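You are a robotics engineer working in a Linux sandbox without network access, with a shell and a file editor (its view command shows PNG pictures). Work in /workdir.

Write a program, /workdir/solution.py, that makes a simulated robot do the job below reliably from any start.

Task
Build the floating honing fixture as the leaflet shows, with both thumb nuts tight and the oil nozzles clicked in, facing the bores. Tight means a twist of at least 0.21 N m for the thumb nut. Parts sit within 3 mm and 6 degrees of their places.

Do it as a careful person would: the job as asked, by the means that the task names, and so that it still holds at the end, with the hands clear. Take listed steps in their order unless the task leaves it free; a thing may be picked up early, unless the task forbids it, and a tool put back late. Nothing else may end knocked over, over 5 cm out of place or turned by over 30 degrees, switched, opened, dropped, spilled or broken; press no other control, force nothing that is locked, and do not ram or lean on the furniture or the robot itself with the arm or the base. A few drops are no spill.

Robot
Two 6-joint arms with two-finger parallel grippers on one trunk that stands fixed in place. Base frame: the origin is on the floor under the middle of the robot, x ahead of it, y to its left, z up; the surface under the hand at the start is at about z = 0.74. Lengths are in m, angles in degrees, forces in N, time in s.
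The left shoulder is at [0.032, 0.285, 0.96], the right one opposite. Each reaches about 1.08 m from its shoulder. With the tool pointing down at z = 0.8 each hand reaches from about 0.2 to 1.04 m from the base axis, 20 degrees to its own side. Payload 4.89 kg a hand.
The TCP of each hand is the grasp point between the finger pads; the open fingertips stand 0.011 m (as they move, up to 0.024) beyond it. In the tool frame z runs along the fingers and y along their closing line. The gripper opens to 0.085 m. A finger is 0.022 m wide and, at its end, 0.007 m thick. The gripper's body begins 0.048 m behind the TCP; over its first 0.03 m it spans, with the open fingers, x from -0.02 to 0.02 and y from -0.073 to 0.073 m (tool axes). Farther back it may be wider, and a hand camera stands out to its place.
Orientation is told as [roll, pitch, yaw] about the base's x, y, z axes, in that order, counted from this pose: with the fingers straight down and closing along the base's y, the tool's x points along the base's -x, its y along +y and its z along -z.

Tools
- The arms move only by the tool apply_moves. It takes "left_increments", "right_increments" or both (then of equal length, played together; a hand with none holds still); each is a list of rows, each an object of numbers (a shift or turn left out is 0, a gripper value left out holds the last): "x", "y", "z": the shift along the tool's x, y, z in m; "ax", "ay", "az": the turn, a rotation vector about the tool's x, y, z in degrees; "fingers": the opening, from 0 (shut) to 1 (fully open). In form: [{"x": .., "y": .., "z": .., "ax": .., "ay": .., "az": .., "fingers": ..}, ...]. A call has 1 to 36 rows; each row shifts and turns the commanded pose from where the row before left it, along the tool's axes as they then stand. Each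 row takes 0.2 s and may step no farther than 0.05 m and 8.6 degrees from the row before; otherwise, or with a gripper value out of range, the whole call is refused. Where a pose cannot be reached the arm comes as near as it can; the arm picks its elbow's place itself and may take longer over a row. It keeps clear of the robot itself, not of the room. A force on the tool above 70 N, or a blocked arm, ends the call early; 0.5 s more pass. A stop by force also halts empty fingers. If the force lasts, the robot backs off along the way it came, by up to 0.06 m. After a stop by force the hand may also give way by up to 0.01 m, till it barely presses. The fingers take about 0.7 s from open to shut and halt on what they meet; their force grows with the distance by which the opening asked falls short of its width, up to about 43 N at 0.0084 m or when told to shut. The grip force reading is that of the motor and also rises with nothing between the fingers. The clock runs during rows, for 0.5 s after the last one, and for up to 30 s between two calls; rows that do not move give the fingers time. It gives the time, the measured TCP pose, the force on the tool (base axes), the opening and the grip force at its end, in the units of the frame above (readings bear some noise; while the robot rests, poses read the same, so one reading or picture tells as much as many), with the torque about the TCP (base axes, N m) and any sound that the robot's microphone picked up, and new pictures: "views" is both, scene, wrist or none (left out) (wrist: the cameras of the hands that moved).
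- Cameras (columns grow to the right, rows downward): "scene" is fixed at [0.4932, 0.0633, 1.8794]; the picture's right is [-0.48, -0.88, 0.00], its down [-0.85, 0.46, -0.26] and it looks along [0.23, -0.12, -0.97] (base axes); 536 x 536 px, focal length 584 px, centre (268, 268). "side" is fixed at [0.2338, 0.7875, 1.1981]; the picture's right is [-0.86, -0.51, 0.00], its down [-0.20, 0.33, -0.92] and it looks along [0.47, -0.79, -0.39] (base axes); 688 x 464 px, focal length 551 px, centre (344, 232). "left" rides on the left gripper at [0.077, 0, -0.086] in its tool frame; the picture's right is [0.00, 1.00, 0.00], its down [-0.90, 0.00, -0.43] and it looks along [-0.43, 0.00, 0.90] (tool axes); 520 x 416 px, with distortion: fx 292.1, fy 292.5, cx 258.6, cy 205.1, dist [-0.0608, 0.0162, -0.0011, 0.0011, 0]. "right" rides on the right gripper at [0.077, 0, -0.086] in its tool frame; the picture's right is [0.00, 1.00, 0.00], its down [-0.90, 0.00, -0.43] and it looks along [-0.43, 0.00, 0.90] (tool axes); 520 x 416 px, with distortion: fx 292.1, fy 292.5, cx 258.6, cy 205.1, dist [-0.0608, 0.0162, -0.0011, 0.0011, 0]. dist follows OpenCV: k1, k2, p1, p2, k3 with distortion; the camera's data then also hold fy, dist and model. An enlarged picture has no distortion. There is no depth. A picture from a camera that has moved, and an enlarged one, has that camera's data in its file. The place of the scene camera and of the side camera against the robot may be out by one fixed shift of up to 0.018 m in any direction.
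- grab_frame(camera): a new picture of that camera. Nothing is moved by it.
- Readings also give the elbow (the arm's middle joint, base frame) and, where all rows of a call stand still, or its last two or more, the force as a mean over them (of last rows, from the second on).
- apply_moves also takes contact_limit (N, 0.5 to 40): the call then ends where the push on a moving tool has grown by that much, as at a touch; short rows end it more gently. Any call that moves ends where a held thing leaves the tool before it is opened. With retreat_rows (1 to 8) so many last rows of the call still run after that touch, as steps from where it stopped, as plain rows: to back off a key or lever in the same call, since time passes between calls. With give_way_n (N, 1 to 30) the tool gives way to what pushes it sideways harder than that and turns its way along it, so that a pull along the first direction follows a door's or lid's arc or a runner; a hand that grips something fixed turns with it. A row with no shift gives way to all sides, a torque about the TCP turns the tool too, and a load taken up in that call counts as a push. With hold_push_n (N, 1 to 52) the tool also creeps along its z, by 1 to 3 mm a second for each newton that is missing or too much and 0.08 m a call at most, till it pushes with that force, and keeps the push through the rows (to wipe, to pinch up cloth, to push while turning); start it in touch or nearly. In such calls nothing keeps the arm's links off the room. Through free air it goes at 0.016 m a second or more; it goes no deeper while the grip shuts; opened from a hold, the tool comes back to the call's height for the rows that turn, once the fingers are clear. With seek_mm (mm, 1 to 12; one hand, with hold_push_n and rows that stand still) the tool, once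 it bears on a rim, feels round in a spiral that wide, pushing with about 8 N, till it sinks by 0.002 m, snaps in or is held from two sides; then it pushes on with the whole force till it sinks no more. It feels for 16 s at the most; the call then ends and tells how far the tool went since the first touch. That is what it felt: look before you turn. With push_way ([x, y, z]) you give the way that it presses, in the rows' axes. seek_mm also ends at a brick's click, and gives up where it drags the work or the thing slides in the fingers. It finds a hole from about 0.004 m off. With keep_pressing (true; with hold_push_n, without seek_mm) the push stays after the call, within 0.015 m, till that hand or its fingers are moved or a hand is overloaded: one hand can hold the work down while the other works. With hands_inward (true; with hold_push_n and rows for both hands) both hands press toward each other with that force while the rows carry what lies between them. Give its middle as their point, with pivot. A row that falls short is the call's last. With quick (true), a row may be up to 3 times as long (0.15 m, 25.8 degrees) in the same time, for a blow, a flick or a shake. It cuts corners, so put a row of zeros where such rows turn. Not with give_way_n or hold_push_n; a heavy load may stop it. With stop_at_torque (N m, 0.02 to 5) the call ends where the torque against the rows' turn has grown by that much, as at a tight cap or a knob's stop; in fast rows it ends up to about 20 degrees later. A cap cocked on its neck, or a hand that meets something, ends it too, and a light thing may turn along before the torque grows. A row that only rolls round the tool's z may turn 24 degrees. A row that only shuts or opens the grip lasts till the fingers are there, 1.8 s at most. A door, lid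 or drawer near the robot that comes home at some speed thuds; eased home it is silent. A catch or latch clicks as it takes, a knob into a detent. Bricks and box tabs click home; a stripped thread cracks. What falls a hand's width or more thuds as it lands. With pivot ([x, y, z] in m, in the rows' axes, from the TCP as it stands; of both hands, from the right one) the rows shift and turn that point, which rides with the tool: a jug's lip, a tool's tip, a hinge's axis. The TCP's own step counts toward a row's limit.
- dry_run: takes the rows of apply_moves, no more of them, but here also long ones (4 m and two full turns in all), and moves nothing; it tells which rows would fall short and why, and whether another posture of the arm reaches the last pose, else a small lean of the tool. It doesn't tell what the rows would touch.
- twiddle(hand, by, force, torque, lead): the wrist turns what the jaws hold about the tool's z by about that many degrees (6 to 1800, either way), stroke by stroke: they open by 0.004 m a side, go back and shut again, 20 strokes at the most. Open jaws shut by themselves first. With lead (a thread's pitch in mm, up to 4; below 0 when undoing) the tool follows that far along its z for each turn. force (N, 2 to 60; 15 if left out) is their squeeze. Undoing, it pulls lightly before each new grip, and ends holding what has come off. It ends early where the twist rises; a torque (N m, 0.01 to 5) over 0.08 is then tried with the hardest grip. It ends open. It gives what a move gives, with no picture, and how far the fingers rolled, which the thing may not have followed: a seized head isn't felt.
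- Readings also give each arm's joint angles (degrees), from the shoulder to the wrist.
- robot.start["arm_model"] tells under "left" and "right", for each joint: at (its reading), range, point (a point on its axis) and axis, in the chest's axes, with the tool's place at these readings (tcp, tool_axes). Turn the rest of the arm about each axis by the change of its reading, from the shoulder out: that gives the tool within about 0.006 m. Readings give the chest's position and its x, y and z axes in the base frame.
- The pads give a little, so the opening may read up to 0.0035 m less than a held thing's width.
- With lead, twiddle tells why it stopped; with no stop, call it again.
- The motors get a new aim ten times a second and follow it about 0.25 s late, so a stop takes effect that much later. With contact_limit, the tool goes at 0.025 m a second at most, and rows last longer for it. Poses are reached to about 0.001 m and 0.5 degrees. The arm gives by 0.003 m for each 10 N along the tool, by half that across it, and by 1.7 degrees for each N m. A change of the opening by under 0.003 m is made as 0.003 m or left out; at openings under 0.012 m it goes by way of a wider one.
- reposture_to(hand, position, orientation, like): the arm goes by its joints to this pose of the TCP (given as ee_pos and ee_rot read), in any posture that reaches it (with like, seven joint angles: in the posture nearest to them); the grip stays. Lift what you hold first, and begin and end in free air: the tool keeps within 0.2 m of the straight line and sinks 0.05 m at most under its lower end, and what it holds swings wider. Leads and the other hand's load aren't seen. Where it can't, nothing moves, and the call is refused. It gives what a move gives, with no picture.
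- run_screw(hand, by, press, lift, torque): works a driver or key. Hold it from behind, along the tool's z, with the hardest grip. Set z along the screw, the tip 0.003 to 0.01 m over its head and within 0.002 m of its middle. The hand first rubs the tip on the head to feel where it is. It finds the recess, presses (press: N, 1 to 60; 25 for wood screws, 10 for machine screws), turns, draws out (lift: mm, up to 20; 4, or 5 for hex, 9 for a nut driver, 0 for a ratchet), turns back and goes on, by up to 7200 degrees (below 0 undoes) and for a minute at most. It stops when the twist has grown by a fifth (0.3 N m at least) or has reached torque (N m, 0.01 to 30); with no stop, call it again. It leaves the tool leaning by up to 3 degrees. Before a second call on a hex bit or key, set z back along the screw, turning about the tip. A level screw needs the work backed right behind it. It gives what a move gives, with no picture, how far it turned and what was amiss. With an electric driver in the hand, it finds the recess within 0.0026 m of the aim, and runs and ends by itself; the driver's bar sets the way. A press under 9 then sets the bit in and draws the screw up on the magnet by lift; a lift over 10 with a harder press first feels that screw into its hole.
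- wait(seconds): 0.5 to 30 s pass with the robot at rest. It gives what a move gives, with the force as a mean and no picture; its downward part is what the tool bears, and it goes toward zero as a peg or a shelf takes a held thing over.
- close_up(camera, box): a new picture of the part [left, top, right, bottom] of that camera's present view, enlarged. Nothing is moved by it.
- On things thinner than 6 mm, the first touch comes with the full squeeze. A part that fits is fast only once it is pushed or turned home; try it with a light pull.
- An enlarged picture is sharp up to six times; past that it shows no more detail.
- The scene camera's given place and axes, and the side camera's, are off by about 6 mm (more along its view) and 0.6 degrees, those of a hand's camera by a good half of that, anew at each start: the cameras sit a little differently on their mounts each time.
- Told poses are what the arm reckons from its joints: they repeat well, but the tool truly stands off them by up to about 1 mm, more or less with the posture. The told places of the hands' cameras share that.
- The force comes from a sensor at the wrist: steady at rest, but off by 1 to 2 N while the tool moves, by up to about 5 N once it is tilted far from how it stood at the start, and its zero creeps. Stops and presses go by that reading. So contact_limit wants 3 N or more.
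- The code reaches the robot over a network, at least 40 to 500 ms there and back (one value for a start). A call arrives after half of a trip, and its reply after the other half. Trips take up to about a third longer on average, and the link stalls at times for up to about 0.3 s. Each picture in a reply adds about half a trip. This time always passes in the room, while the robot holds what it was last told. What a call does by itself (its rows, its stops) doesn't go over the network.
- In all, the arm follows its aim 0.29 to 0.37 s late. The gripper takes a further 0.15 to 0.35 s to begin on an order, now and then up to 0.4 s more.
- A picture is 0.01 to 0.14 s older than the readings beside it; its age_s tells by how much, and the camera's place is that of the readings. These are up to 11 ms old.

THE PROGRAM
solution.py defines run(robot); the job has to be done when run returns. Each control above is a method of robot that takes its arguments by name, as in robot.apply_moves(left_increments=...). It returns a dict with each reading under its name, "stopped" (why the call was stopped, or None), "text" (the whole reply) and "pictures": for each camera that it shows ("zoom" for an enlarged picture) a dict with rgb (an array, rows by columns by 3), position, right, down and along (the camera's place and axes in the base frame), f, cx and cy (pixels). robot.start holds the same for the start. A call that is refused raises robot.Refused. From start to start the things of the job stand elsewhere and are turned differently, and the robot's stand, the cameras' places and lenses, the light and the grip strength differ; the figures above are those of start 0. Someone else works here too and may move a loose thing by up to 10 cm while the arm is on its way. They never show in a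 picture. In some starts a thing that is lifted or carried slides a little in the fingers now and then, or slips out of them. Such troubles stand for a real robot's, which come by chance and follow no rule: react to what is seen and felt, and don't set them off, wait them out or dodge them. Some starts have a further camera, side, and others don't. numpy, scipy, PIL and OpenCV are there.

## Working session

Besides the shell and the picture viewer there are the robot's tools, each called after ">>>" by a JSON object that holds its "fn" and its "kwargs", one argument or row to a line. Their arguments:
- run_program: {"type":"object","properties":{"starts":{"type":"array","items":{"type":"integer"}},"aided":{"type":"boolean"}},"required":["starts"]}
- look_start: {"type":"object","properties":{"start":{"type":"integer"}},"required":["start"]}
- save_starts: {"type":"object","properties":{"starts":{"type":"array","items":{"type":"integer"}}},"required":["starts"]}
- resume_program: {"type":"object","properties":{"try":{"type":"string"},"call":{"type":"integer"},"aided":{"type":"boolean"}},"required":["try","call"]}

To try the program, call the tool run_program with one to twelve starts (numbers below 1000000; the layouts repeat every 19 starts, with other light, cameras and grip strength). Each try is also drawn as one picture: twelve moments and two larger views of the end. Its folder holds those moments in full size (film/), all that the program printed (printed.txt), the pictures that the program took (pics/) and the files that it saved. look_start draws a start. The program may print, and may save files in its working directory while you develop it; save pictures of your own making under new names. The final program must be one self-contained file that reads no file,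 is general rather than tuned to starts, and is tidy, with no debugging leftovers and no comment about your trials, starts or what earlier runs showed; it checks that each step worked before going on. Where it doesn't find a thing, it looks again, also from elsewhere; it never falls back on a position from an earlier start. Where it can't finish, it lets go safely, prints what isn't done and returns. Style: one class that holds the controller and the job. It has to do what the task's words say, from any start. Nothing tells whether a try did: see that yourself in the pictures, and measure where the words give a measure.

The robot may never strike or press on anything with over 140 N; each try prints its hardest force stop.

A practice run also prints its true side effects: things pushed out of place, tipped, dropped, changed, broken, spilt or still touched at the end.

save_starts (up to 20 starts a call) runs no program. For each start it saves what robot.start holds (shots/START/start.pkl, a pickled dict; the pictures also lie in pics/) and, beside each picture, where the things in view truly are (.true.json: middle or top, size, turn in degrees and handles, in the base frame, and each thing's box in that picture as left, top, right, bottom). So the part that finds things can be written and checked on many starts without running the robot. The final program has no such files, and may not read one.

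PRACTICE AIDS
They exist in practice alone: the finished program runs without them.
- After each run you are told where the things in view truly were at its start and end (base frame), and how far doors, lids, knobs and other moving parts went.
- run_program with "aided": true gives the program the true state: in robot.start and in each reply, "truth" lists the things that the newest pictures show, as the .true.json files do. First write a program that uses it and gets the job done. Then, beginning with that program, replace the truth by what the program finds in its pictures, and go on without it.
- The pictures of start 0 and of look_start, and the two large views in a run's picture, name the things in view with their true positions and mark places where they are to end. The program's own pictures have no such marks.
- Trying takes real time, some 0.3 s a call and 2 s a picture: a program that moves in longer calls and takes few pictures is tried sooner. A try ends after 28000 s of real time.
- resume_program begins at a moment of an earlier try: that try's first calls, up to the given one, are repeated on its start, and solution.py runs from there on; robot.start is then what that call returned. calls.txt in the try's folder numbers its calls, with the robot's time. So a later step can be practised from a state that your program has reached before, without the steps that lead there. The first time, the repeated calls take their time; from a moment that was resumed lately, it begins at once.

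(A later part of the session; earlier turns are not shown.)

```bash
cd /workdir; cat src/3_vision.py
```

```text
# ---------------------------------------------------------------------------------------------
# Pictures
# ---------------------------------------------------------------------------------------------


def told_pose(picture):
    pose = frame(1000 * np.asarray(picture["position"]))
    axes = np.column_stack([picture["right"], picture["down"], picture["along"]])
    pose[:3, :3] = Rotation.from_matrix(axes).as_matrix()
    return pose


def mosaic(tiles):
    """One picture from equally enlarged parts of a camera's view."""
    centre = np.max([(tile["cx"], tile["cy"]) for tile in tiles], axis=0)
    corners = np.rint([centre - (tile["cx"], tile["cy"]) for tile in tiles]).astype(int)
    height, width = tiles[0]["rgb"].shape[:2]
    rgb = np.zeros((corners[:, 1].max() + height, corners[:, 0].max() + width, 3), np.uint8)
    for tile, (left, top) in zip(tiles, corners):
        rgb[top:top + height, left:left + width] = tile["rgb"]
    return dict(tiles[0], rgb=rgb, cx=centre[0], cy=centre[1])


def chroma_of(rgb):
    """Log ratios red to green and green to blue: they change little with shade and exposure."""
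    logs = np.log(cv2.GaussianBlur(rgb.astype(np.float32), (0, 0), 0.8) + 4)
    return np.dstack([logs[..., 0] - logs[..., 1], logs[..., 1] - logs[..., 2]])


def wood_chroma(rgb):
    """The commonest warm chroma in a picture that shows much of the bench."""
    values = chroma_of(rgb)[rgb.max(2) < 250]
    values = values[values[:, 1] > np.percentile(values[:, 1], 90) - 0.1]
    return np.median(values, axis=0)


def colours_of(rgb, wood):
    """Colour flags for each pixel; glare may be either metal."""
    red, yellow = np.moveaxis(chroma_of(rgb) - wood, 2, 0)
    tests = [(red < -0.33) & (yellow < -0.36),
             (red > 0.3) & (red > 0.85 * yellow),
             (yellow > 0.14) | (yellow - red > 0.19),
             red + yellow < -0.24,
             (abs(red) < 0.12) & (abs(yellow) < 0.16)]
    glare = (BRASS | GREY) * (rgb[..., 1] > 238)
    return (np.select(tests, [BLUE, ORANGE, BRASS, GREY, WOOD], OTHER) | glare).astype(np.uint8)


def has_colour(view, points, colours):
    return pixel_values(view.colours, project(view, points), OTHER) & colours > 0


def colour_match(view, points, colours):
    """Like has_colour, but brass that shines in the colour of the wood counts for something."""
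    seen = pixel_values(view.colours, project(view, points), OTHER)
    return np.maximum(seen & colours > 0, 0.4 * ((seen == WOOD) & (colours == BRASS)))


def view_of(picture, pose, wood, blockers=()):
    """A distortion-free picture, made ready for measuring. blockers are solids that hide things."""
    logs = np.log(cv2.GaussianBlur(picture["rgb"].astype(np.float32), (0, 0), 0.6) + 12)
    mix = np.array([[0.33, 1.6, 0], [0.34, -1.6, 1.2], [0.33, 0, -1.2]], np.float32)
    return Record(pose=pose, f=picture["f"], centre=np.array([picture["cx"], picture["cy"]]) - 0.5,
                  tone=logs @ mix, colours=colours_of(picture["rgb"], wood), blockers=list(blockers),
                  claimed=np.zeros(logs.shape[:2], np.uint8), grains={})


def project(view, points):
    local = carry(inverse(view.pose), points)
    return view.centre + view.f * local[..., :2] / np.maximum(local[..., 2:], 1.0)


def in_picture(view, pixels, margin=1):
    height, width = view.colours.shape
    return ((pixels >= margin) & (pixels < (width - 1 - margin, height - 1 - margin))).all(-1)


def pixel_values(image, pixels, fill):
    column, row = np.moveaxis(np.rint(pixels).astype(int), -1, 0)
    inside = (column >= 0) & (row >= 0) & (column < image.shape[1]) & (row < image.shape[0])
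    values = image[row * inside, column * inside]
    values[~inside] = fill
    return values


def pixel_size(view, point):
    return max(carry(inverse(view.pose), point)[2], 1.0) / view.f


def unhidden(points, eye, solids):
    """Which of the points are seen from the eye, past the solids."""
    ways, lengths = unit(eye - points), np.minimum(norm(eye - points) - 25, 400)
    gone, seen = np.full(len(points), 1.0), np.ones(len(points), bool)
    for _ in range(24):
        open_rays = np.flatnonzero(seen & (gone < lengths))
        if not len(open_rays):
            break
        gaps = distance(solids, points[open_rays] + gone[open_rays, None] * ways[open_rays])
        seen[open_rays] = gaps > -0.6
        gone[open_rays] += np.maximum(gaps, 0) + 1.2
    return seen


def facing_edges(shape, pose, eye):
    """Points and tangents, in the base frame, of the edges and outlines that face the eye."""
    eye = carry(inverse(pose), eye)
    sight = unit(eye - shape.edges[:, :3])
    facing = np.maximum((sight * shape.edges[:, 6:9]).sum(1), (sight * shape.edges[:, 9:]).sum(1)) > 0.05
    edges = [shape.edges[facing]]
    for start, end, first, last in shape.rods:
        axis = unit(np.subtract(end, start))
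        across = eye - start - np.dot(eye - start, axis) * axis
        if norm(across) > 1.3 * max(first, last):
            cosine = max(first, last) / norm(across)
            for side in (-1, 1):
                out = cosine * unit(across) + side * np.sqrt(1 - cosine ** 2) * np.cross(axis, unit(across))
                edges.append(line(start + first * out, end + last * out, out, out, 1.5))
    edges = np.vstack(edges)
    return carry(pose, edges[:, :3]), edges[:, 3:6] @ pose[:3, :3].T


def facing_skin(shape, pose, eye):
    """Skin points that show their own colour, and not the mirrored table, with these colours."""
    points, normals = carry(pose, shape.skin[:, :3]), shape.skin[:, 3:6] @ pose[:3, :3].T
    sight = unit(eye - points)
    cosine = (sight * normals).sum(1)
    shown = (cosine > 0.3) & (2 * cosine * normals[:, 2] - sight[:, 2] > -0.2)
    return points[shown], shape.skin[shown, 6].astype(np.uint8)


def picture_normals(view, points, tangents):
    ways = unit(project(view, points + 0.1 * tangents) - project(view, points))
    return np.column_stack([-ways[:, 1], ways[:, 0]])


def grain_of(view, pixels):
    """Edge directions, as doubled angles, of the picture shrunk by about that many pixels."""
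    level = max(0, round(2 * np.log2(pixels)))
    if level not in view.grains:
        scale = 2 ** (-level / 2)
        small = cv2.resize(view.tone, None, fx=scale, fy=scale, interpolation=cv2.INTER_AREA)
        du, dv = (cv2.Sobel(small, cv2.CV_32F, *order, scale=1 / 8) for order in ((1, 0), (0, 1)))
        uu, uv, vv = (du * du).sum(2), (du * dv).sum(2), (dv * dv).sum(2)
        fresh = 1 - cv2.resize(view.claimed.astype(np.float32), small.shape[1::-1], interpolation=cv2.INTER_AREA)
        doubled = np.dstack([uu - vv, 2 * uv]) * (fresh / (uu + vv + 0.08 ** 2))[..., None]
        view.grains[level] = cv2.GaussianBlur(doubled, (0, 0), 0.6), scale
    return view.grains[level]


def scan(shape, pose, shifts, view, blur):
    """How well the shape matches the picture at each shift of the pose, to within about blur."""
    eye = view.pose[:3, 3]
    centred = shifted(pose, shifts.mean(0))
    shifts = (shifts - shifts.mean(0))[:, None]
    points, tangents = (part[::1 + len(part) // 200] for part in facing_edges(shape, centred, eye))
    skin, colours = (part[::1 + len(part) // 100] for part in facing_skin(shape, centred, eye))
    if not len(points) or not len(skin):
        return np.zeros(len(shifts))
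    nu, nv = picture_normals(view, points, tangents).T
    grain, scale = grain_of(view, blur / pixel_size(view, centred[:3, 3]))
    seen = pixel_values(grain, (project(view, points + shifts) + 0.5) * scale - 0.5, 0)
    lined_up = (seen[..., 0] * (nu * nu - nv * nv) + seen[..., 1] * 2 * nu * nv).mean(1)
    coloured = colour_match(view, skin + shifts, colours).mean(1)
    return np.maximum(lined_up, 0) * (0.15 + 0.85 * coloured)


def visible_edges(shape, pose, view):
    points, tangents = facing_edges(shape, pose, view.pose[:3, 3])
    pixels = project(view, points)
    keep = in_picture(view, pixels, 3) & (pixel_values(view.claimed, pixels, 0) == 0)
    keep[keep] = unhidden(points[keep], view.pose[:3, 3], placed(shape.solids, pose) + view.blockers)
    return carry(inverse(pose), points[keep]), tangents[keep] @ pose[:3, :3]


def edge_offsets(view, points, tangents, width):
    """For each model point: its picture normal, the pixels along it to the edges within about
    width pixels, and how much to trust that."""
    normals = picture_normals(view, points, tangents)
    step = max(0.5, width / 3)
    ticks = spread(2.5 * width + 3 * step, step)
    taps = (project(view, points)[:, None] + ticks[:, None] * normals[:, None]).astype(np.float32)
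    sideways = (normals[:, None, ::-1] * (1, -1)).astype(np.float32)
    tone = sum(cv2.remap(view.tone, taps + k * sideways, None, cv2.INTER_LINEAR, borderMode=cv2.BORDER_REPLICATE)
               for k in (-1.5, 0, 1.5)) / 3
    slope = norm(tone[:, 2:] - tone[:, :-2]) / min(2 * step, 2.5)
    before, peak, after = slope[:, :-2], slope[:, 1:-1], slope[:, 2:]
    is_peak = (peak > before) & (peak >= after)
    places = ticks[2:-2] + step * is_peak * (after - before) / np.maximum(4 * peak - 2 * before - 2 * after, 1e-6)
    weights = is_peak * peak ** 2 / (peak ** 2 + 0.06 ** 2) * np.exp(-0.5 * (places / width) ** 2)
    total = weights.sum(1)
    return normals, (weights * places).sum(1) / (total + 1e-9), total / (total + 0.25)


def fit(shape, pose, views, slack, blur=1.5, axes=None, mount_slack=None):
    """Moves the pose till the shape's edges lie on those in the views.

    slack tells how far it may be off, along and about the axes (its own if left out). With
    mount_slack, one common error of the views' cameras is fitted as well, and taken out of them.
    """
    axes = (pose if axes is None else axes)[:3, :3]
    stiffness = 1 / np.concatenate([slack, mount_slack or [1e-4] * 6]) ** 2
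    start, pivot, cameras = pose, carry(pose, shape.middle), [view.pose for view in views]
    finest = [max(0.9 * pixel_size(view, pivot), 0.15) for view in views]
    change = np.zeros(12)
    for stage, width in enumerate(np.geomspace(blur, min(*finest, blur), 6)):
        if stage % 3 == 0:
            models = [visible_edges(shape, pose, view) for view in views]
        for _ in range(3):
            matrix, pull = np.diag(stiffness), -stiffness * change
            for view, (points, tangents), fine in zip(views, models, finest):
                if len(points):
                    points, tangents = carry(pose, points), tangents @ pose[:3, :3].T
                    pixels = max(width, fine) / pixel_size(view, pivot)
                    normals, offsets, trust = edge_offsets(view, points, tangents, pixels)
                    local = carry(inverse(view.pose), points)
                    depth = local[:, 2:]
                    sight = np.hstack([normals, -(normals * local[:, :2]).sum(1)[:, None] / depth]) * view.f / depth
                    push = sight @ view.pose[:3, :3].T @ axes
                    arm = (points - carry(pose, shape.middle)) @ axes
                    rates = np.hstack([push, np.radians(np.cross(arm, push)),
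                                       -sight, -np.radians(np.cross(local, sight))])
                    weighted = rates.T * trust / (2 * pixels) ** 2
                    matrix += weighted @ rates
                    pull += 1.4 * weighted @ offsets
            change += np.linalg.solve(matrix, pull)
            pose = shifted(turned_about(start, axes @ change[3:6], pivot), axes @ change[:3])
            if mount_slack:
                for view, camera in zip(views, cameras):
                    view.pose = camera @ frame(change[6:9], change[9:])
    return Record(pose=pose, mount=frame(change[6:9], change[9:]), **judge(shape, pose, views))


def judge(shape, pose, views):
    """The shares of the visible edges and skin that the views bear out, and of the edges in sight."""
    trusts, matches, facing = [[0.0]], [[False]], 1
    for view in views:
        eye = view.pose[:3, 3]
        points, tangents = visible_edges(shape, pose, view)
        facing += len(facing_edges(shape, pose, eye)[0])
        if len(points):
            width = max(0.7, 0.2 / pixel_size(view, pose[:3, 3]))
            trusts.append(edge_offsets(view, carry(pose, points), tangents @ pose[:3, :3].T, width)[2])
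        skin, colours = facing_skin(shape, pose, eye)
        keep = in_picture(view, project(view, skin)) & unhidden(skin, eye, placed(shape.solids, pose) + view.blockers)
        matches.append(colour_match(view, skin[keep], colours[keep]))
    trusts = np.concatenate(trusts)
    support, colour = np.mean(trusts) / 0.8, np.mean(np.concatenate(matches))
    return dict(support=support, colour=colour, sight=len(trusts) / facing, merit=support * (0.3 + 0.7 * colour))


def search(shape, poses, shifts, view, blur, slack, tries=2, axes=None):
    """Scans the poses at all shifts and fits the most promising ones; gives the fits, best first."""
    if not len(shifts):
        return []
    scores = np.zeros((len(poses), len(shifts)))
    cell = max(60, 0.2 * norm(view.pose[:3, 3] - shifts.mean(0) - poses[0][:3, 3]))
    cells = np.unique((shifts - shifts.min(0)) // cell, axis=0, return_inverse=True)[1]
    for index in range(cells.max() + 1):
        scores[:, cells == index] = [scan(shape, pose, shifts[cells == index], view, blur) for pose in poses]
    fits, least = [], 0.35 * scores.max()
    while len(fits) < tries and scores.max() > least:
        which, where = np.unravel_index(scores.argmax(), scores.shape)
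        fits.append(fit(shape, shifted(poses[which], shifts[where]), [view], slack, blur, axes))
        alike = [norm(turn_of(inverse(poses[which]) @ pose)) < 20 for pose in poses]
        scores[np.ix_(alike, norm(shifts - shifts[where]) < 4 * blur)] = 0
    return sorted(fits, key=lambda result: -result.merit)


def spots_of(view, colour, area, lift, radius, least):
    """The points of the area over which, at that lift, the colour has at least that share."""
    if not len(area):
        return area
    size = 1 + 2 * int(radius / pixel_size(view, area.mean(0)))
    shares = cv2.blur((view.colours & colour > 0).astype(np.float32), (size, size))
    return area[pixel_values(shares, project(view, area + lift * Z), 0) > least]


def blank(view, cloud, shape):
    """Wipes a shape's colours from the view where its cloud lies, so that they are not found twice."""
    pixels = project(view, cloud)
    column, row = np.rint(pixels[in_picture(view, pixels)]).astype(int).T
    mask = np.zeros_like(view.colours)
    mask[row, column] = np.bitwise_or.reduce(shape.skin[:, 6].astype(np.uint8))
    size = 1 + 2 * int(1.5 / pixel_size(view, cloud.mean(0)))
    view.colours &= ~cv2.dilate(mask, np.ones((size, size)))


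def claim(view, shapes_and_poses, margin):
    """Marks the edges of known things in the view, so that they bear out nothing else."""
    claimed = view.claimed.copy()
    for shape, pose in shapes_and_poses:
        points, tangents = visible_edges(shape, pose, view)
        ends = [project(view, carry(pose, points + side * 2 * tangents)) for side in (-1, 1)]
        thickness = int(np.clip(2 * margin / pixel_size(view, pose[:3, 3]), 2, 60))
        cv2.polylines(claimed, list(np.rint(np.stack(ends, 1)).astype(np.int32)), False, 1, thickness)
    view.claimed, view.grains = claimed, {}


def turn_to_marks(shape, pose, view):
    """Turns a round part about its axis till its tabs, marks or slots match."""
    width = max(0.8, 0.3 / pixel_size(view, pose[:3, 3]))
    on_top = carry(inverse(pose), view.pose[:3, 3])[2] > 0
    marks = Record(edges=np.vstack([mark for mark in shape.marks if (mark[0, 2] > 0) == on_top]), rods=())
    angles, scores = np.arange(0, 180, 1.5), []
    for angle in angles:
        points, tangents = facing_edges(marks, pose @ spin(Z, angle), view.pose[:3, 3])
        trust = edge_offsets(view, points, tangents, width)[2]
        radial = abs((unit(np.cross(pose[:3, 2], points - pose[:3, 3])) * tangents).sum(1)) < 0.7
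        scores.append(np.mean(trust[radial]) * np.mean(trust))
    return pose @ spin(Z, angles[np.argmax(scores)])


def turn_to_spout(pose, view):
    """Turns a nozzle about its axis till its spout matches: finely where it is seen from beyond
    its head, and from the side only if the spout is clearly elsewhere."""
    eye = carry(inverse(pose), view.pose[:3, 3])
    from_top = eye[2] > 92 + 2 * abs(eye[1])
    angles = spread(40, 0.5) if from_top else np.arange(0, 360, 15)
    spouts = np.array([carry(spin(Z, angle), SHAPES["nozzle"].spout) for angle in angles])
    orange = has_colour(view, carry(pose, spouts), ORANGE)
    if from_top:
        shares = orange.mean(1)
        return pose @ spin(Z, np.median(angles[shares >= 0.85 * shares.max()]))
    beside_head = norm(np.cross(spouts - 83 * Z, unit(eye - 83 * Z))) > 10
    scores = (beside_head * (2 * orange - 1)).mean(1) + 0.01 * spouts.mean(1) @ pose[2, :3]
    return pose if scores[0] > scores.max() - 0.6 else pose @ spin(Z, angles[scores.argmax()])


def laid(shape, pose):
    """The pose moved so that the shape is over the origin and rests on z = 0."""
    return shifted(pose, -carry(pose, shape.middle) * (1, 1, 0) - carry(pose, shape.cloud)[:, 2].min() * Z)


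def resting_poses(kind, manner):
    """The ways in which a part is on a flat top: "standing" as it is laid out, "lying" on any of
    its sides, or "leaning" on something."""
    shape = SHAPES[kind]
    if kind == "nozzle":
        pitches, step = ((-35, -15, 15, 35), 9) if manner == "leaning" else ((0,), 6)
        return [frame(8 * Z, yaw * Z) @ spin(X, pitch) @ side @ frame(-83 * Z)
                for side, pitch, yaw in product(NOZZLE_SIDES, pitches, range(0, 360, step))]
    if kind == "bridge":
        leans = [(8, 0, 0), (16, 0, 0), (0, 25, 0)] if manner == "leaning" else [(0, 0, 0)]
        poses = [spin(Z, yaw) @ frame(turn=lean) for lean in leans for yaw in range(0, 360 if any(lean) else 180, 4)]
    else:
        tilts = {"standing": (0,), "lying": (0, 90, 180), "leaning": (17, 34, 51, 70, 110, 135, 160)}[manner]
        poses = [spin(Z, yaw) @ spin(X, tilt) for tilt in tilts if tilt <= 90 or kind in ONE_WAY_UP
                 for yaw in np.linspace(0, 360, 1 + int(25 * np.sin(np.radians(tilt))), endpoint=False)]
    return [laid(shape, pose) for pose in poses]


def find_parts(kind, view, area, manner):
    """Fits of all that looks like a part of this kind on the area, a set of points 2 mm apart."""
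    shape, poses = unmarked(SHAPES[kind]), resting_poses(kind, manner)
    if kind == "bridge" or manner == "leaning":
        area = area[((area[:, :2] - area[0, :2]) % 4 == 0).all(1)]
    if kind == "bridge":
        return search(shape, poses, spots_of(view, BLUE, area, 12, 45, 0.3), view, 5.0, [8, 8, 12, 12, 15, 5], 3)
    if kind == "nozzle":
        fits = search(shape, poses, spots_of(view, ORANGE, area, 8, 5, 0.7), view, 3.0, [5, 5, 5, 6, 6, 12], 6)
        in_holes = [frame(-6 * Z, yaw * Z) for yaw in range(0, 360, 12)]
        spots = spots_of(view, ORANGE, area[area[:, 2] > area[:, 2].min() + 9], 80, 5, 0.7)
        return fits + search(shape, in_holes, spots, view, 3.0, [4, 4, 3, 2, 2, 8])
    spots = spots_of(view, shape.colour, area, shape.height / 2, shape.radius, 0.15 if manner == "standing" else 0.06)
    blur, slack = (3.0, [4, 4, 3, 9, 9, 4]) if manner == "leaning" else (2.0, [3, 3, 2, 4, 4, 4])
    return search(shape, poses, spots, view, blur, slack, 6)


def find_again(kind, view, pose):
    """Fits of a part that is somewhere near a pose, however it may lie."""
    shape = unmarked(SHAPES[kind])
    anchor = 83 * Z if kind == "nozzle" else shape.middle
    poses = resting_poses(kind, "lying") + resting_poses(kind, "leaning")
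    poses = [shifted(each, carry(pose, anchor) - carry(each, anchor)) for each in poses]
    shifts = grid(spread(28, 3.5), spread(28, 3.5), (-24, -12, 0, 12, 24, 36))
    if kind in ("nozzle", "bridge"):
        shifts = shifts[has_colour(view, carry(pose, anchor) + shifts, shape.colour)]
    fits = search(shape, poses, shifts, view, 3.5, [4, 4, 8, 10, 10, 10], 8, np.eye(4))
    return [fit(shape, found.pose, [view], [2, 2, 4, 5, 5, 5], 1.5, np.eye(4)) for found in fits[:4]]


def find_plate(view, table):
    area = grid(range(480, 1100, 5), range(-450, 451, 5), (table + PLATE_HEIGHT,))
    return search(SHAPES["plate"], [spin(Z, yaw) for yaw in spread(60, 4)], spots_of(view, GREY, area, 0, 50, 0.6),
                  view, 5.0, [8, 8, 15, 0.5, 0.5, 4], 3)
```

```bash
cd /workdir; cat src/4_planning.py
```

```text
# ---------------------------------------------------------------------------------------------
# What the arms and hands can do
# ---------------------------------------------------------------------------------------------

HANDS = ("left", "right")
FULL_OPENING = 85.3
DOWN = spin(Y, 180)
UPPER_ARM, FOREARM, WRIST_OFFSET, WRIST_LINK, HAND_LENGTH = 425.0, 392.0, 134.0, 100.0, 242.0
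LONGEST_STRETCH, WIDEST_ROLL = 812.0, 169.0
BELLY = np.vstack([-46 * Z, 24 * spokes(6) - 40 * Z, 42 * spokes(10) - 22 * Z])
MAP_CORNER, MAP_SIZE = np.array([200, -900]), (1800, 1200)


def tip_reach(width):
    """How far the fingertips stand beyond the TCP; they swing on links."""
    return np.sqrt(57.5 ** 2 - (width / 2 - 5.7) ** 2) - 33


def hand_solids(width, opening):
    """The fingers, as they sweep from an opening to a width, and the rest of the hand."""
    tip, inner, outer = tip_reach(width), width / 2, opening / 2
    sides = [np.eye(4), spin(Z, 180)]
    fingers = [box((-11, inner, tip - 8), (11, outer + 7.5, tip), side) for side in sides]
    fingers += [box((-11, inner, tip - 46), (11, outer + 14.5, tip_reach(opening) - 7), side) for side in sides]
    body = [box((-20, inner, -60), (20, outer + 35, tip - 42), side) for side in sides]
    body += [box((-20, -75, -105), (20, 75, -48)), tube(0, 42, -HAND_LENGTH - 50, -100),
             box((-52, -20, -124), (-28, 20, -85)), box((30, -22, -125), (106, 22, -86))]
    return fingers, body


@lru_cache(maxsize=None)
def hand_clouds(width, opening):
    fingers, body = hand_solids(width, opening)
    return shell(fingers, 4.0), shell(body, 14.0)


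def posture(shoulder, tool):
    """How the arm stands for a tool pose: its swivel, its stretch, the last joint's roll, its joints."""
    wrist = tool[:3, 3] - HAND_LENGTH * tool[:3, 2]
    offset = np.sign(shoulder[1]) * WRIST_OFFSET
    radius = max(norm((wrist - shoulder)[:2]), WRIST_OFFSET)
    swivel = heading(wrist - shoulder) + np.degrees(np.arcsin(offset / radius))
    normal = spin(Z, swivel)[:3, 1]
    link = unit(np.cross(tool[:3, 2], normal))
    knuckle = wrist - WRIST_LINK * link
    reach = knuckle + offset * normal - shoulder
    stretch = norm(reach)
    ahead = (UPPER_ARM ** 2 - FOREARM ** 2 + stretch ** 2) / (2 * stretch)
    aloft = np.sqrt(max(UPPER_ARM ** 2 - ahead ** 2, 0))
    elbow = shoulder + (ahead * reach + aloft * np.cross(reach, normal)) / stretch
    roll = np.degrees(np.arctan2(link @ tool[:3, 1], -link @ tool[:3, 0]))
    return Record(swivel=swivel, stretch=stretch, roll=roll, joints=np.array([elbow, shoulder + reach, knuckle, wrist]))


def arm_cloud(arm):
    """The undersides of the forearm and the wrist."""
    elbow, cuff, knuckle, wrist = arm.joints
    spans = [(elbow, cuff, 16), (cuff, knuckle, 6), (knuckle + 0.5 * (knuckle - wrist), wrist, 7)]
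    return (np.vstack([np.linspace(*span) for span in spans])[:, None] + BELLY).reshape(-1, 3)


def strain(shoulder, tool):
    """A cost for the posture of the arm; infinite where the arm cannot or should not stand so."""
    arm = posture(shoulder, tool)
    if not 300 < arm.stretch < LONGEST_STRETCH or abs(arm.roll) > WIDEST_ROLL or arm.joints[1:, 0].min() < 270:
        return np.inf
    return (max(arm.stretch - 720, 0) / 60) ** 2 + (max(arm.stretch - 798, 0) / 5) ** 2 + (arm.roll / 125) ** 6


def within_reach(shoulder, tool):
    """The tool pose, drawn in toward the shoulder as far as the arm needs."""
    for _ in range(30):
        arm = posture(shoulder, tool)
        excess = arm.stretch - LONGEST_STRETCH - 1
        if excess < 0:
            break
        tool = shifted(tool, -(excess + 0.5) * spin(Z, arm.swivel)[:3, 0])
    return tool


def arc(shoulder, start, goal):
    """Poses from start to goal that turn the way which keeps the last joint within its range."""
    leans = [swing(-Z, pose[:3, 2]) for pose in (start, goal)]
    yaws = [heading((frame(turn=-lean) @ pose)[:3, 1]) - 90 for lean, pose in zip(leans, (start, goal))]
    first, last = posture(shoulder, start), posture(shoulder, goal)
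    turn = last.swivel - first.swivel - last.roll + first.roll
    turn += wrapped(yaws[1] - yaws[0] - turn)
    count = 2 + int(max(norm(goal[:3, 3] - start[:3, 3]) / 30, (abs(turn) + norm(leans[1] - leans[0])) / 7.5))
    return [frame(at, lean) @ spin(Z, yaw) @ DOWN for at, lean, yaw in zip(
        np.linspace(start[:3, 3], goal[:3, 3], count), np.linspace(*leans, count),
        np.linspace(yaws[0], yaws[0] + turn, count))]


def map_cells(points):
    return points[..., :2] - MAP_CORNER


def relief(things, table):
    """Height maps, a millimetre a cell, of the things on the table, widened by three margins."""
    heights = np.full(MAP_SIZE, table, np.float32)
    for thing in things:
        cloud = cloud_of(thing)
        column, row = np.clip(np.rint(map_cells(cloud)).astype(int), 0, np.subtract(MAP_SIZE[::-1], 1)).T
        np.maximum.at(heights, (row, column), cloud[:, 2].astype(np.float32))
    tight = cv2.dilate(heights, np.ones((3, 3)))
    easy = cv2.dilate(tight, cv2.getStructuringElement(cv2.MORPH_ELLIPSE, (5, 5)))
    return Record(tight=tight, easy=easy, wide=cv2.dilate(easy, cv2.getStructuringElement(cv2.MORPH_ELLIPSE, (13, 13))))


def heights_over(heights, points):
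    return points[:, 2] - pixel_values(heights, map_cells(points), 0)


def clear_way(shoulder, way, load, heights):
    """The way, raised in gentle slopes where the load (a cloud in the tool frame) or the arm needs it."""
    for _ in range(2):
        way = [within_reach(shoulder, pose) for pose in way]
        clouds = [np.vstack([carry(pose, load), arm_cloud(posture(shoulder, pose))]) for pose in way]
        needs = [pose[2, 3] + 22 - heights_over(heights, cloud).min() for pose, cloud in zip(way, clouds)]
        apart = abs(np.arange(len(way)) - np.arange(len(way))[:, None])
        levels = np.max(needs - 16 * np.maximum(apart - 2, 0), axis=1)
        way = [shifted(pose, max(0, level - pose[2, 3]) * Z) for pose, level in zip(way, levels)]
    return [within_reach(shoulder, pose) for pose in way]


def hands_clear(between, width, other_width):
    """Whether a second hand, at a pose in the first one's frame, can come and go along its axis."""
    solids = sum(hand_solids(width, width + 20), [])
    cloud = np.vstack(hand_clouds(other_width, other_width + 20))
    return all(distance(solids, carry(between, cloud - back * Z)).min() > 5 for back in (0, 40))


def access(shoulder, tool, width, ground, lift=40):
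    """The cost of bringing the fingers down by lift to a tool pose, round a width, and their opening."""
    cost = max(strain(shoulder, tool), strain(shoulder, shifted(tool, lift * Z)))
    if cost < np.inf:
        for gap, heights, penalty in ((7, ground.easy, 0), (4.5, ground.easy, 0.7), (2.5, ground.tight, 4)):
            fingers, body = (carry(tool, cloud) for cloud in hand_clouds(width, width + 2 * gap))
            if heights_over(heights, fingers).min() > 0.3 and heights_over(ground.wide, body).min() > 4:
                room = heights_over(ground.wide, arm_cloud(posture(shoulder, tool))).min()
                return (cost + penalty + (room < 25) if room > 8 else np.inf), width + 2 * gap
    return np.inf, FULL_OPENING


# ---------------------------------------------------------------------------------------------
# Grips: tool poses in a part's frame. Grips with the same key differ only by the part's symmetry.
# ---------------------------------------------------------------------------------------------

TILTS = (0, 10, 20, 30, 40, 50, -10, -20)
SYMMETRY = {"float ring": 180, "nest": 180, "bridge": 180, "nozzle": 360}
GRIP_HEIGHTS = {"guide sleeve": (3, 13.3), "float ring": (2,), "nest": (3,), "bushing": (3, 9.8),
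                "spacer": (22, 30), "thumb nut": (7,)}


def grip_at(key, seat, azimuth, tilt, low, width, cost=0.0, slant=0, up=None):
    """The hand leans by tilt about its closing line, and by slant across it. The tips' lowest corner
    is at height low on the seat's z axis, or as far beside it as centres the pads. up is the way of
    the part that is to point upward when it is set down, if that is not as it lay."""
    tool, side = spin(Y, 180 + tilt), 1 if tilt >= 0 else -1
    corner = carry(tool, (-11 * side, 0, tip_reach(width))) - side * 11 * max(0, 1 - abs(tilt) / 45) * X
    low += (width / 2 + 10) * np.sin(np.radians(abs(slant)))
    pose = seat @ spin(Z, azimuth) @ turned_about(shifted(tool, low * Z - corner), slant * X, 7 * Z)
    cost += abs(tilt) / 15 + (tilt / 30) ** 2 + (tilt < 0) + (slant / 2.5) ** 2
    return Record(key=(*key, slant), pose=pose, width=width, up=up, cost=cost)


@lru_cache(maxsize=None)
def dragging_grips():
    """Grips anywhere along the bridge; they need not bear its weight."""
    return [grip_at((tilt, y, end), spin(Z, end) @ frame(y * Y), 90, tilt, 1.3, 48, slant=slant)
            for end, y, tilt, slant in product((0, 180), spread(96, 16), TILTS, (0, 5, -5))]


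@lru_cache(maxsize=None)
def standing_grips(kind):
    """Grips from above on a part that is the right way up."""
    if kind == "bridge":
        return [grip_at((tilt, y), spin(Z, end) @ frame(y * Y), 90, tilt, 2, 48, abs(y) / 12)
                for end, y, tilt in product((0, 180), (0, 12, -12, 24, -24, 36, -36), TILTS)]
    if kind == "nozzle":
        return [grip_at((tilt, azimuth), np.eye(4), azimuth, tilt, 69, 16, up=unit(Y + Z))
                for azimuth, tilt in product((0, 180), (0, 10, 20, -10, -20))]
    shape = SHAPES[kind]
    return [grip_at((tilt, low, azimuth % SYMMETRY.get(kind, 15)), np.eye(4), azimuth, tilt, low, 2 * shape.radius,
                    max(0, 12 - shape.height + low) / 6)
            for azimuth, tilt, low in product(range(0, 360, 15), TILTS, GRIP_HEIGHTS[kind])]


def upright(pose):
    return pose[2, 2] > 0.7


def lying_frame(pose, at, way):
    """The frame at a point of a part with x along a way of the part, y level and z upward."""
    seat, side = frame(at), unit(np.cross(pose[2, :3], way))
    seat[:3, :3] = np.column_stack([way, side, np.cross(way, side)])
    return seat


def lying_nozzle_grips(pose):
    """Grips on the stem; where there is no room for them, one on the spout."""
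    grips = []
    for end, tilt in product((0, 180), TILTS):
        for at, slant in product((22, 30, 38, 46, 54, 62), (0, 6, -6, 10, -10)):
            stem = lying_frame(pose, at * Z, Z) @ frame(-7 * Z)
            grips.append(grip_at(("stem", tilt, at, end), stem, end, tilt, 1.3, 14, abs(at - 38) / 15, slant))
        if tilt <= 30 and abs(pose[2, 0]) < 0.4:
            spout = lying_frame(pose, (20, 0, 81), unit(X - pose[2, 0] * pose[2, :3])) @ frame(-4 * Z)
            if np.dot((spout @ spin(Z, end))[:3, 0], X) * tilt >= 0 or tilt == 10:
                grips.append(grip_at(("spout", tilt, end), spout, end, tilt, 1.3, 8, 25))
    return grips


def tumbled_grips(kind, pose):
    """Grips on a round part that has fallen over. The steep ones bring it a quarter turn nearer to
    upright; the others, which cost more, only shift it."""
    shape, width = SHAPES[kind], 2 * SHAPES[kind].radius
    if pose[2, 2] < -0.7:
        seat, azimuths = overturned(kind, np.eye(4)), range(0, 360, 15)
        grips = [grip_at((tilt, azimuth), seat, azimuth, tilt, 2, width, 20) for azimuth, tilt in product(azimuths, TILTS)]
        return grips + [grip_at(("turn", tilt, azimuth), seat, azimuth, tilt, 2, width,
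                                up=np.sign(tilt) * (seat @ spin(Z, azimuth))[:3, 0])
                        for azimuth, tilt in product(azimuths, (50, -40))]
    seat = lying_frame(pose, shape.middle, Z)
    grips = [grip_at((tilt, end), seat, end, tilt, -min(8, shape.radius - 2), width, 20)
             for end, tilt in product((0, 180), TILTS)]
    grips += [grip_at(("faces", tilt, end, y), seat @ frame(y * Y), end, tilt, -min(8, shape.radius - 2),
                      shape.height, 30 + abs(y)) for end, tilt, y in product((90, 270), TILTS, (0, 5, -5))]
    seats = [spin(Z, heading(pose[2, :3]))]
    if kind not in ONE_WAY_UP:
        seats.append(overturned(kind, seats[0]))
    for seat, (end, tilt) in product(seats, ((0, 50), (180, -40))):
        raised = frame(max(0, 22 * np.cos(np.radians(tilt)) + 1.5 - shape.radius) * X)
        grips.append(grip_at(("turn", tilt), seat @ raised, end, tilt, max(2, shape.height / 2 - 9), width, up=seat[:3, 2]))
    return grips


def shoving_poses(shoulder, part, way):
    """Tool poses from which the shut fingertips can push a part that way."""
    cloud, centre = cloud_of(part), centre_of(part)
    ahead = cloud[abs((cloud - centre) @ np.cross(Z, way)) < 14]
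    lean = np.cross(unit((centre - shoulder) * (1, 1, 0)), Z)
    for tilt, yaw in product((0, 15, 30, 45), range(0, 360, 90)):
        tool = frame(centre, tilt * lean) @ spin(Z, heading(way) + yaw) @ DOWN
        tips = carry(tool, hand_clouds(0, 0)[0])
        for lift in (1.5, (cloud[:, 2].max() - cloud[:, 2].min()) * 0.7):
            low = tips + (cloud[:, 2].min() + lift - tips[:, 2].min()) * Z
            front = low[low[:, 2] < cloud[:, 2].max() + 3] @ way
            yield shifted(tool, low[0] - tips[0] + ((ahead @ way).min() - 7 - front.max()) * way), tilt / 15 + lift / 4


def grips_of(kind, pose):
    if upright(pose) or kind == "bridge":
        return standing_grips(kind)
    return lying_nozzle_grips(pose) if kind == "nozzle" else tumbled_grips(kind, pose)


def grip_options(shoulder, grips, pose, ground, lift=40, extra_cost=lambda tool: 0.0):
    """For each key of the grips, the cheapest one that the arm can make on a part at this pose."""
    options = {}
    for grip in grips:
        tool = pose @ grip.pose
        cost = grip.cost + extra_cost(tool)
        if tool[2, 2] < -0.55 and (grip.key not in options or cost < options[grip.key].cost):
            effort, opening = access(shoulder, tool, grip.width, ground, lift)
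            if cost + effort < (options[grip.key].cost if grip.key in options else np.inf):
                options[grip.key] = Record(cost=cost + effort, tool=tool, opening=opening, grip=grip)
    return options


# ---------------------------------------------------------------------------------------------
# What is on the table. A thing is a Record of kind, pose and whether it is loose.
# ---------------------------------------------------------------------------------------------

PART_COUNTS = {"bridge": 1, "nozzle": 2, "float ring": 2, "guide sleeve": 2, "nest": 2, "bushing": 2,
               "thumb nut": 2, "spacer": 2}


def solids_of(things):
    return [solid for thing in things for solid in placed(SHAPES[thing.kind].solids, thing.pose)]


def cloud_of(thing):
    return carry(thing.pose, SHAPES[thing.kind].cloud)


def centre_of(thing):
    return carry(thing.pose, SHAPES[thing.kind].middle)


def near(things, point, reach):
    return [thing for thing in things if norm(centre_of(thing) - point) < reach + SHAPES[thing.kind].extent]


def without(things, *dropped):
    return [thing for thing in things if not any(thing is other for other in dropped)]


def lies_on(upper, lower):
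    """Whether the lower thing could not be lifted without the upper one."""
    solids, cloud = solids_of([lower]), cloud_of(upper)[::3]
    cloud = cloud[distance(solids, cloud) > 1.5]
    return sum((distance(solids, cloud - drop * Z) < -0.5).sum() for drop in (6, 12, 24, 48, 64, 80)) > 12


def floor_at(plate, point):
    """The height of the flat top under a point: the plate's or the table's."""
    x, y, _ = carry(inverse(plate.pose), point)
    return plate.pose[2, 3] - (0 if -45 < x < 70 and abs(y) < 125 else PLATE_HEIGHT)


def lies_flat(kind, pose, height):
    cloud = SHAPES[kind].cloud
    return abs(carry(pose, cloud) - carry(levelled(kind, pose, height), cloud)).max() < 3.5


def coincide(part, other):
    """Whether two finds are the same, whatever their heights."""
    cloud = cloud_of(other)[::5] + (centre_of(part) - centre_of(other))[2] * Z
    return part.kind == other.kind and distance(solids_of([part]), cloud).max() < 7


def lacking(things, kind):
    return PART_COUNTS[kind] - sum(thing.kind == kind for thing in things)


def work_area(table, step):
    return grid(range(420, 1200, step), range(-700, 701, step), (table,))


def find_surroundings(view, plate):
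    """The bridge's rest, the nozzles' holder and the leaflet, as far as the view shows them."""
    table, yaw = plate.pose[2, 3] - PLATE_HEIGHT, heading(plate.pose[:3, 0])
    area = work_area(table, 6)
    boards = search(SHAPES["leaflet"], [spin(Z, yaw + turn) for turn in spread(15, 3)], area[area[:, 0] > 850],
                    view, 7.0, [10, 10, 1, 0.5, 3, 4])
    things = [Record(kind="leaflet", pose=board.pose @ frame(-4 * X), loose=False)
              for board in boards[:1] if board.merit > 0.4]
    for kind, radius in (("rest", 20), ("holder", 12)):
        area = work_area(table, 4)
        area = area[heights_over(relief([plate] + things, table).wide, area) > -1]
        fits = search(SHAPES[kind], [spin(Z, yaw)], spots_of(view, GREY, area, 0, radius, 0.6), view, 5.0,
                      [8, 8, 1, 0.3, 0.3, 4], 3)
        things += [Record(kind=kind, pose=found.pose, loose=False) for found in fits[:1] if found.merit > 0.35]
    return things


def bench_area(view, table):
    """Points, 2 mm apart, on as much of the bench top as the view shows."""
    area = work_area(table, 2)
    wood = has_colour(view, area, WOOD).reshape(len(np.unique(area[:, 0])), -1).astype(np.uint8)
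    wood = cv2.morphologyEx(wood, cv2.MORPH_OPEN, np.ones((5, 5)))
    inside = np.zeros_like(wood)
    for outline in sorted(cv2.findContours(wood, cv2.RETR_EXTERNAL, cv2.CHAIN_APPROX_SIMPLE)[0], key=cv2.contourArea)[-1:]:
        cv2.fillConvexPoly(inside, cv2.convexHull(outline), 1)
    return area[cv2.erode(inside, np.ones((13, 13))).ravel() > 0]


def find_loose_parts(view, known, table, doubts=()):
    """The parts in a view that the known things do not account for, the plainest first. doubts are
    earlier finds that a closer look did not bear out."""
    things, hand = list(known), view.blockers
    fixed = [thing for thing in known if not thing.loose]
    area, heights = bench_area(view, table), relief(fixed, table).tight
    area[:, 2] -= heights_over(cv2.morphologyEx(heights, cv2.MORPH_OPEN, np.ones((17, 17))), area)
    for board in (thing for thing in known if thing.kind == "leaflet"):
        behind, beside = carry(inverse(board.pose), area)[:, :2].T
        area = area[(behind < -10) | (abs(beside) > 220)]
    view.blockers = hand + solids_of(fixed)
    claim(view, [(SHAPES[thing.kind], thing.pose) for thing in fixed], 1.5)
    for (manner, least), kind in product((("standing", 0.62), ("lying", 0.52), ("leaning", 0.47)), PART_COUNTS):
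        if not lacking(things, kind) or not len(area):
            continue
        shape, finds = unmarked(SHAPES[kind]), []
        view.blockers = hand + solids_of(thing for thing in things if thing.kind in ("bridge", "leaflet"))
        for found in find_parts(kind, view, area, manner):
            cloud, centre = carry(found.pose, shape.cloud), carry(found.pose, shape.middle)
            lying = not upright(found.pose)
            ray, floor = centre - view.pose[:3, 3], floor_at(known[0], centre) if kind == "nozzle" and lying else table
            pose = shifted(found.pose, ray * max(0, floor - cloud[:, 2].min()) / ray[2])
            aloft = np.mean(pixel_values(heights, map_cells(cloud), 0) > table + 1) > 0.25
            doubted = sum(old.kind == kind and norm(centre_of(old) - centre) < 15 for old in doubts)
            doubt = 0.12 * (doubted + (aloft and shape.colour == GREY)) + 0.06 * (lying and kind != "nozzle") + (found.sight < 0.3)
            finds.append((doubt, found, Record(kind=kind, pose=pose, loose=True, measured=False, moves=0)))
        for doubt, found, part in sorted(finds, key=lambda each: each[0] - each[1].merit):
            shared = np.mean(distance(solids_of(near(things, centre_of(part), 120)), cloud_of(part)) < 1)
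            part.merit = judge(shape, found.pose, [view])["merit"] - doubt
            if lacking(things, kind) and shared < 0.3 and part.merit > least:
                things.append(part)
                blank(view, cloud_of(part), shape)
    return things[len(known):]


# ---------------------------------------------------------------------------------------------
# The leaflet's steps. depth: how far a part goes in after it meets the work. rest: how far above
# its seat it may come to rest when it has gone in. play: how far off its top may then seem to be.
# ---------------------------------------------------------------------------------------------


def step_of(x, y, z, depth, rest=3.0, play=2.8, yaw=0, gap=16):
    places = [frame((x, side, z), yaw * Z) for side in sorted({y, -y})]
    return Record(places=places, depth=depth, rest=rest, play=play, hover=depth + gap)


STEPS = {
    "guide sleeve": step_of(0, BORE_Y, -12, depth=12),
    "float ring": step_of(0, BORE_Y, 0, depth=7),
    "nest": step_of(0, BORE_Y, 12, depth=4),
    "bushing": step_of(0, BORE_Y, 22, depth=8),
    "spacer": step_of(0, STUD_Y, 0, depth=STUD_HEIGHT, rest=5.0),
    "bridge": step_of(0, 0, 43, depth=STUD_HEIGHT - 43),
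    "thumb nut": step_of(0, STUD_Y, 55, depth=STUD_HEIGHT - 55, rest=9.3),
    "nozzle": step_of(NOZZLE_X, BORE_Y, -10, depth=10, rest=7.7, play=9.0, yaw=180, gap=40),
}


def twins(kind, pose):
    """The poses in which a part looks as it does in this one."""
    return [pose @ spin(Z, turn) for turn in range(0, 360, SYMMETRY.get(kind, 15))]


def overturned(kind, pose):
    return pose @ frame(SHAPES[kind].height * Z, 180 * X)


def levelled(kind, pose, height, up=None):
    """The part as it would lie on a flat top at that height: with the least turn, or that way up."""
    shape, now = SHAPES[kind], pose[2, :3]
    if up is None:
        ups = [side[2, :3] for side in NOZZLE_SIDES] if kind == "nozzle" else [Z, -Z, unit(now * (1, 1, 0))]
        up = max(ups, key=now.dot)
    pose = turned_about(pose, swing(pose[:3, :3] @ up, Z), carry(pose, shape.middle))
    return shifted(pose, (height - carry(pose, shape.cloud)[:, 2].min()) * Z)


def turned_to_match(kind, pose, view):
    """The pose, turned about the part's axis as its tabs, marks or spout show."""
    shape = SHAPES[kind]
    if kind == "nozzle":
        return turn_to_spout(pose, view)
    if kind in ("float ring", "nest") and abs(pose[2, 2]) > 0.7:
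        return fit(shape, turn_to_marks(shape, pose, view), [view], [1, 1, 0.5, 1, 1, 3], 0.6).pose
    return frame(pose[:3, 3], swing(Z, pose[:3, 2])) if upright(pose) and kind not in SYMMETRY else pose


def likeliest(shape, fits, fixed, table):
    """The best of the fits that are not sunk into the fixed things or the table."""
    sound = [Record(merit=0.0)]
    for found in fits:
        cloud = carry(found.pose, shape.cloud)
        if np.mean(distance(solids_of(fixed), cloud) < 1) < 0.7 and cloud[:, 2].min() > table - 12 and found.sight > 0.2:
            sound.append(found)
    return max(sound, key=lambda each: each.merit)


def side_up(kind, found, view, floor):
    """The fit of a part whose two faces differ, overturned if the view bears that out better."""
    shape, fits = SHAPES[kind], []
    for pose in (found.pose, overturned(kind, found.pose)):
        pose = turned_to_match(kind, fit(shape, pose, [view], [2, 2, 3, 3, 3, 1], 2.0).pose, view)
        fits.append(fit(shape, pose, [view], [1] * 6, 0.8))
        gap = abs(carry(fits[-1].pose, shape.cloud)[:, 2].min() - floor)
        fits[-1].odds = fits[-1].merit + 0.05 * upright(pose) - 0.015 * min(gap, 4)
    return max(fits, key=lambda each: each.odds)


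def settled(kind, found, view, floor, props):
    """A part's pose from its fit in a close view: plumb in a hole, or flat on the floor unless the
    view speaks against that. props are the solids that it may lean on."""
    shape = unmarked(SHAPES[kind])
    if kind == "nozzle" and found.pose[2, 2] > 0.97:
        plumb = turned_about(found.pose, swing(found.pose[:3, 2], Z), carry(found.pose, 88 * Z))
        return turn_to_spout(fit(shape, plumb, [view], [2, 2, 2, 0.05, 0.05, 2], 1.0).pose, view)
    if kind in ONE_WAY_UP:
        found = side_up(kind, found, view, floor)
    flat = fit(shape, levelled(kind, found.pose, floor), [view], [3, 3, 0.05, 0.05, 0.05, 2], 2.5, np.eye(4))
    cloud = carry(found.pose, shape.cloud)
    margin = 0.03 if distance(props, cloud[cloud[:, 2] > floor + 5]).min(initial=9) < 4 else 0.12
    if lies_flat(kind, found.pose, floor) or flat.merit > judge(shape, found.pose, [view])["merit"] - margin:
        return levelled(kind, turned_to_match(kind, flat.pose, view), floor)
    return turned_to_match(kind, found.pose, view)
```

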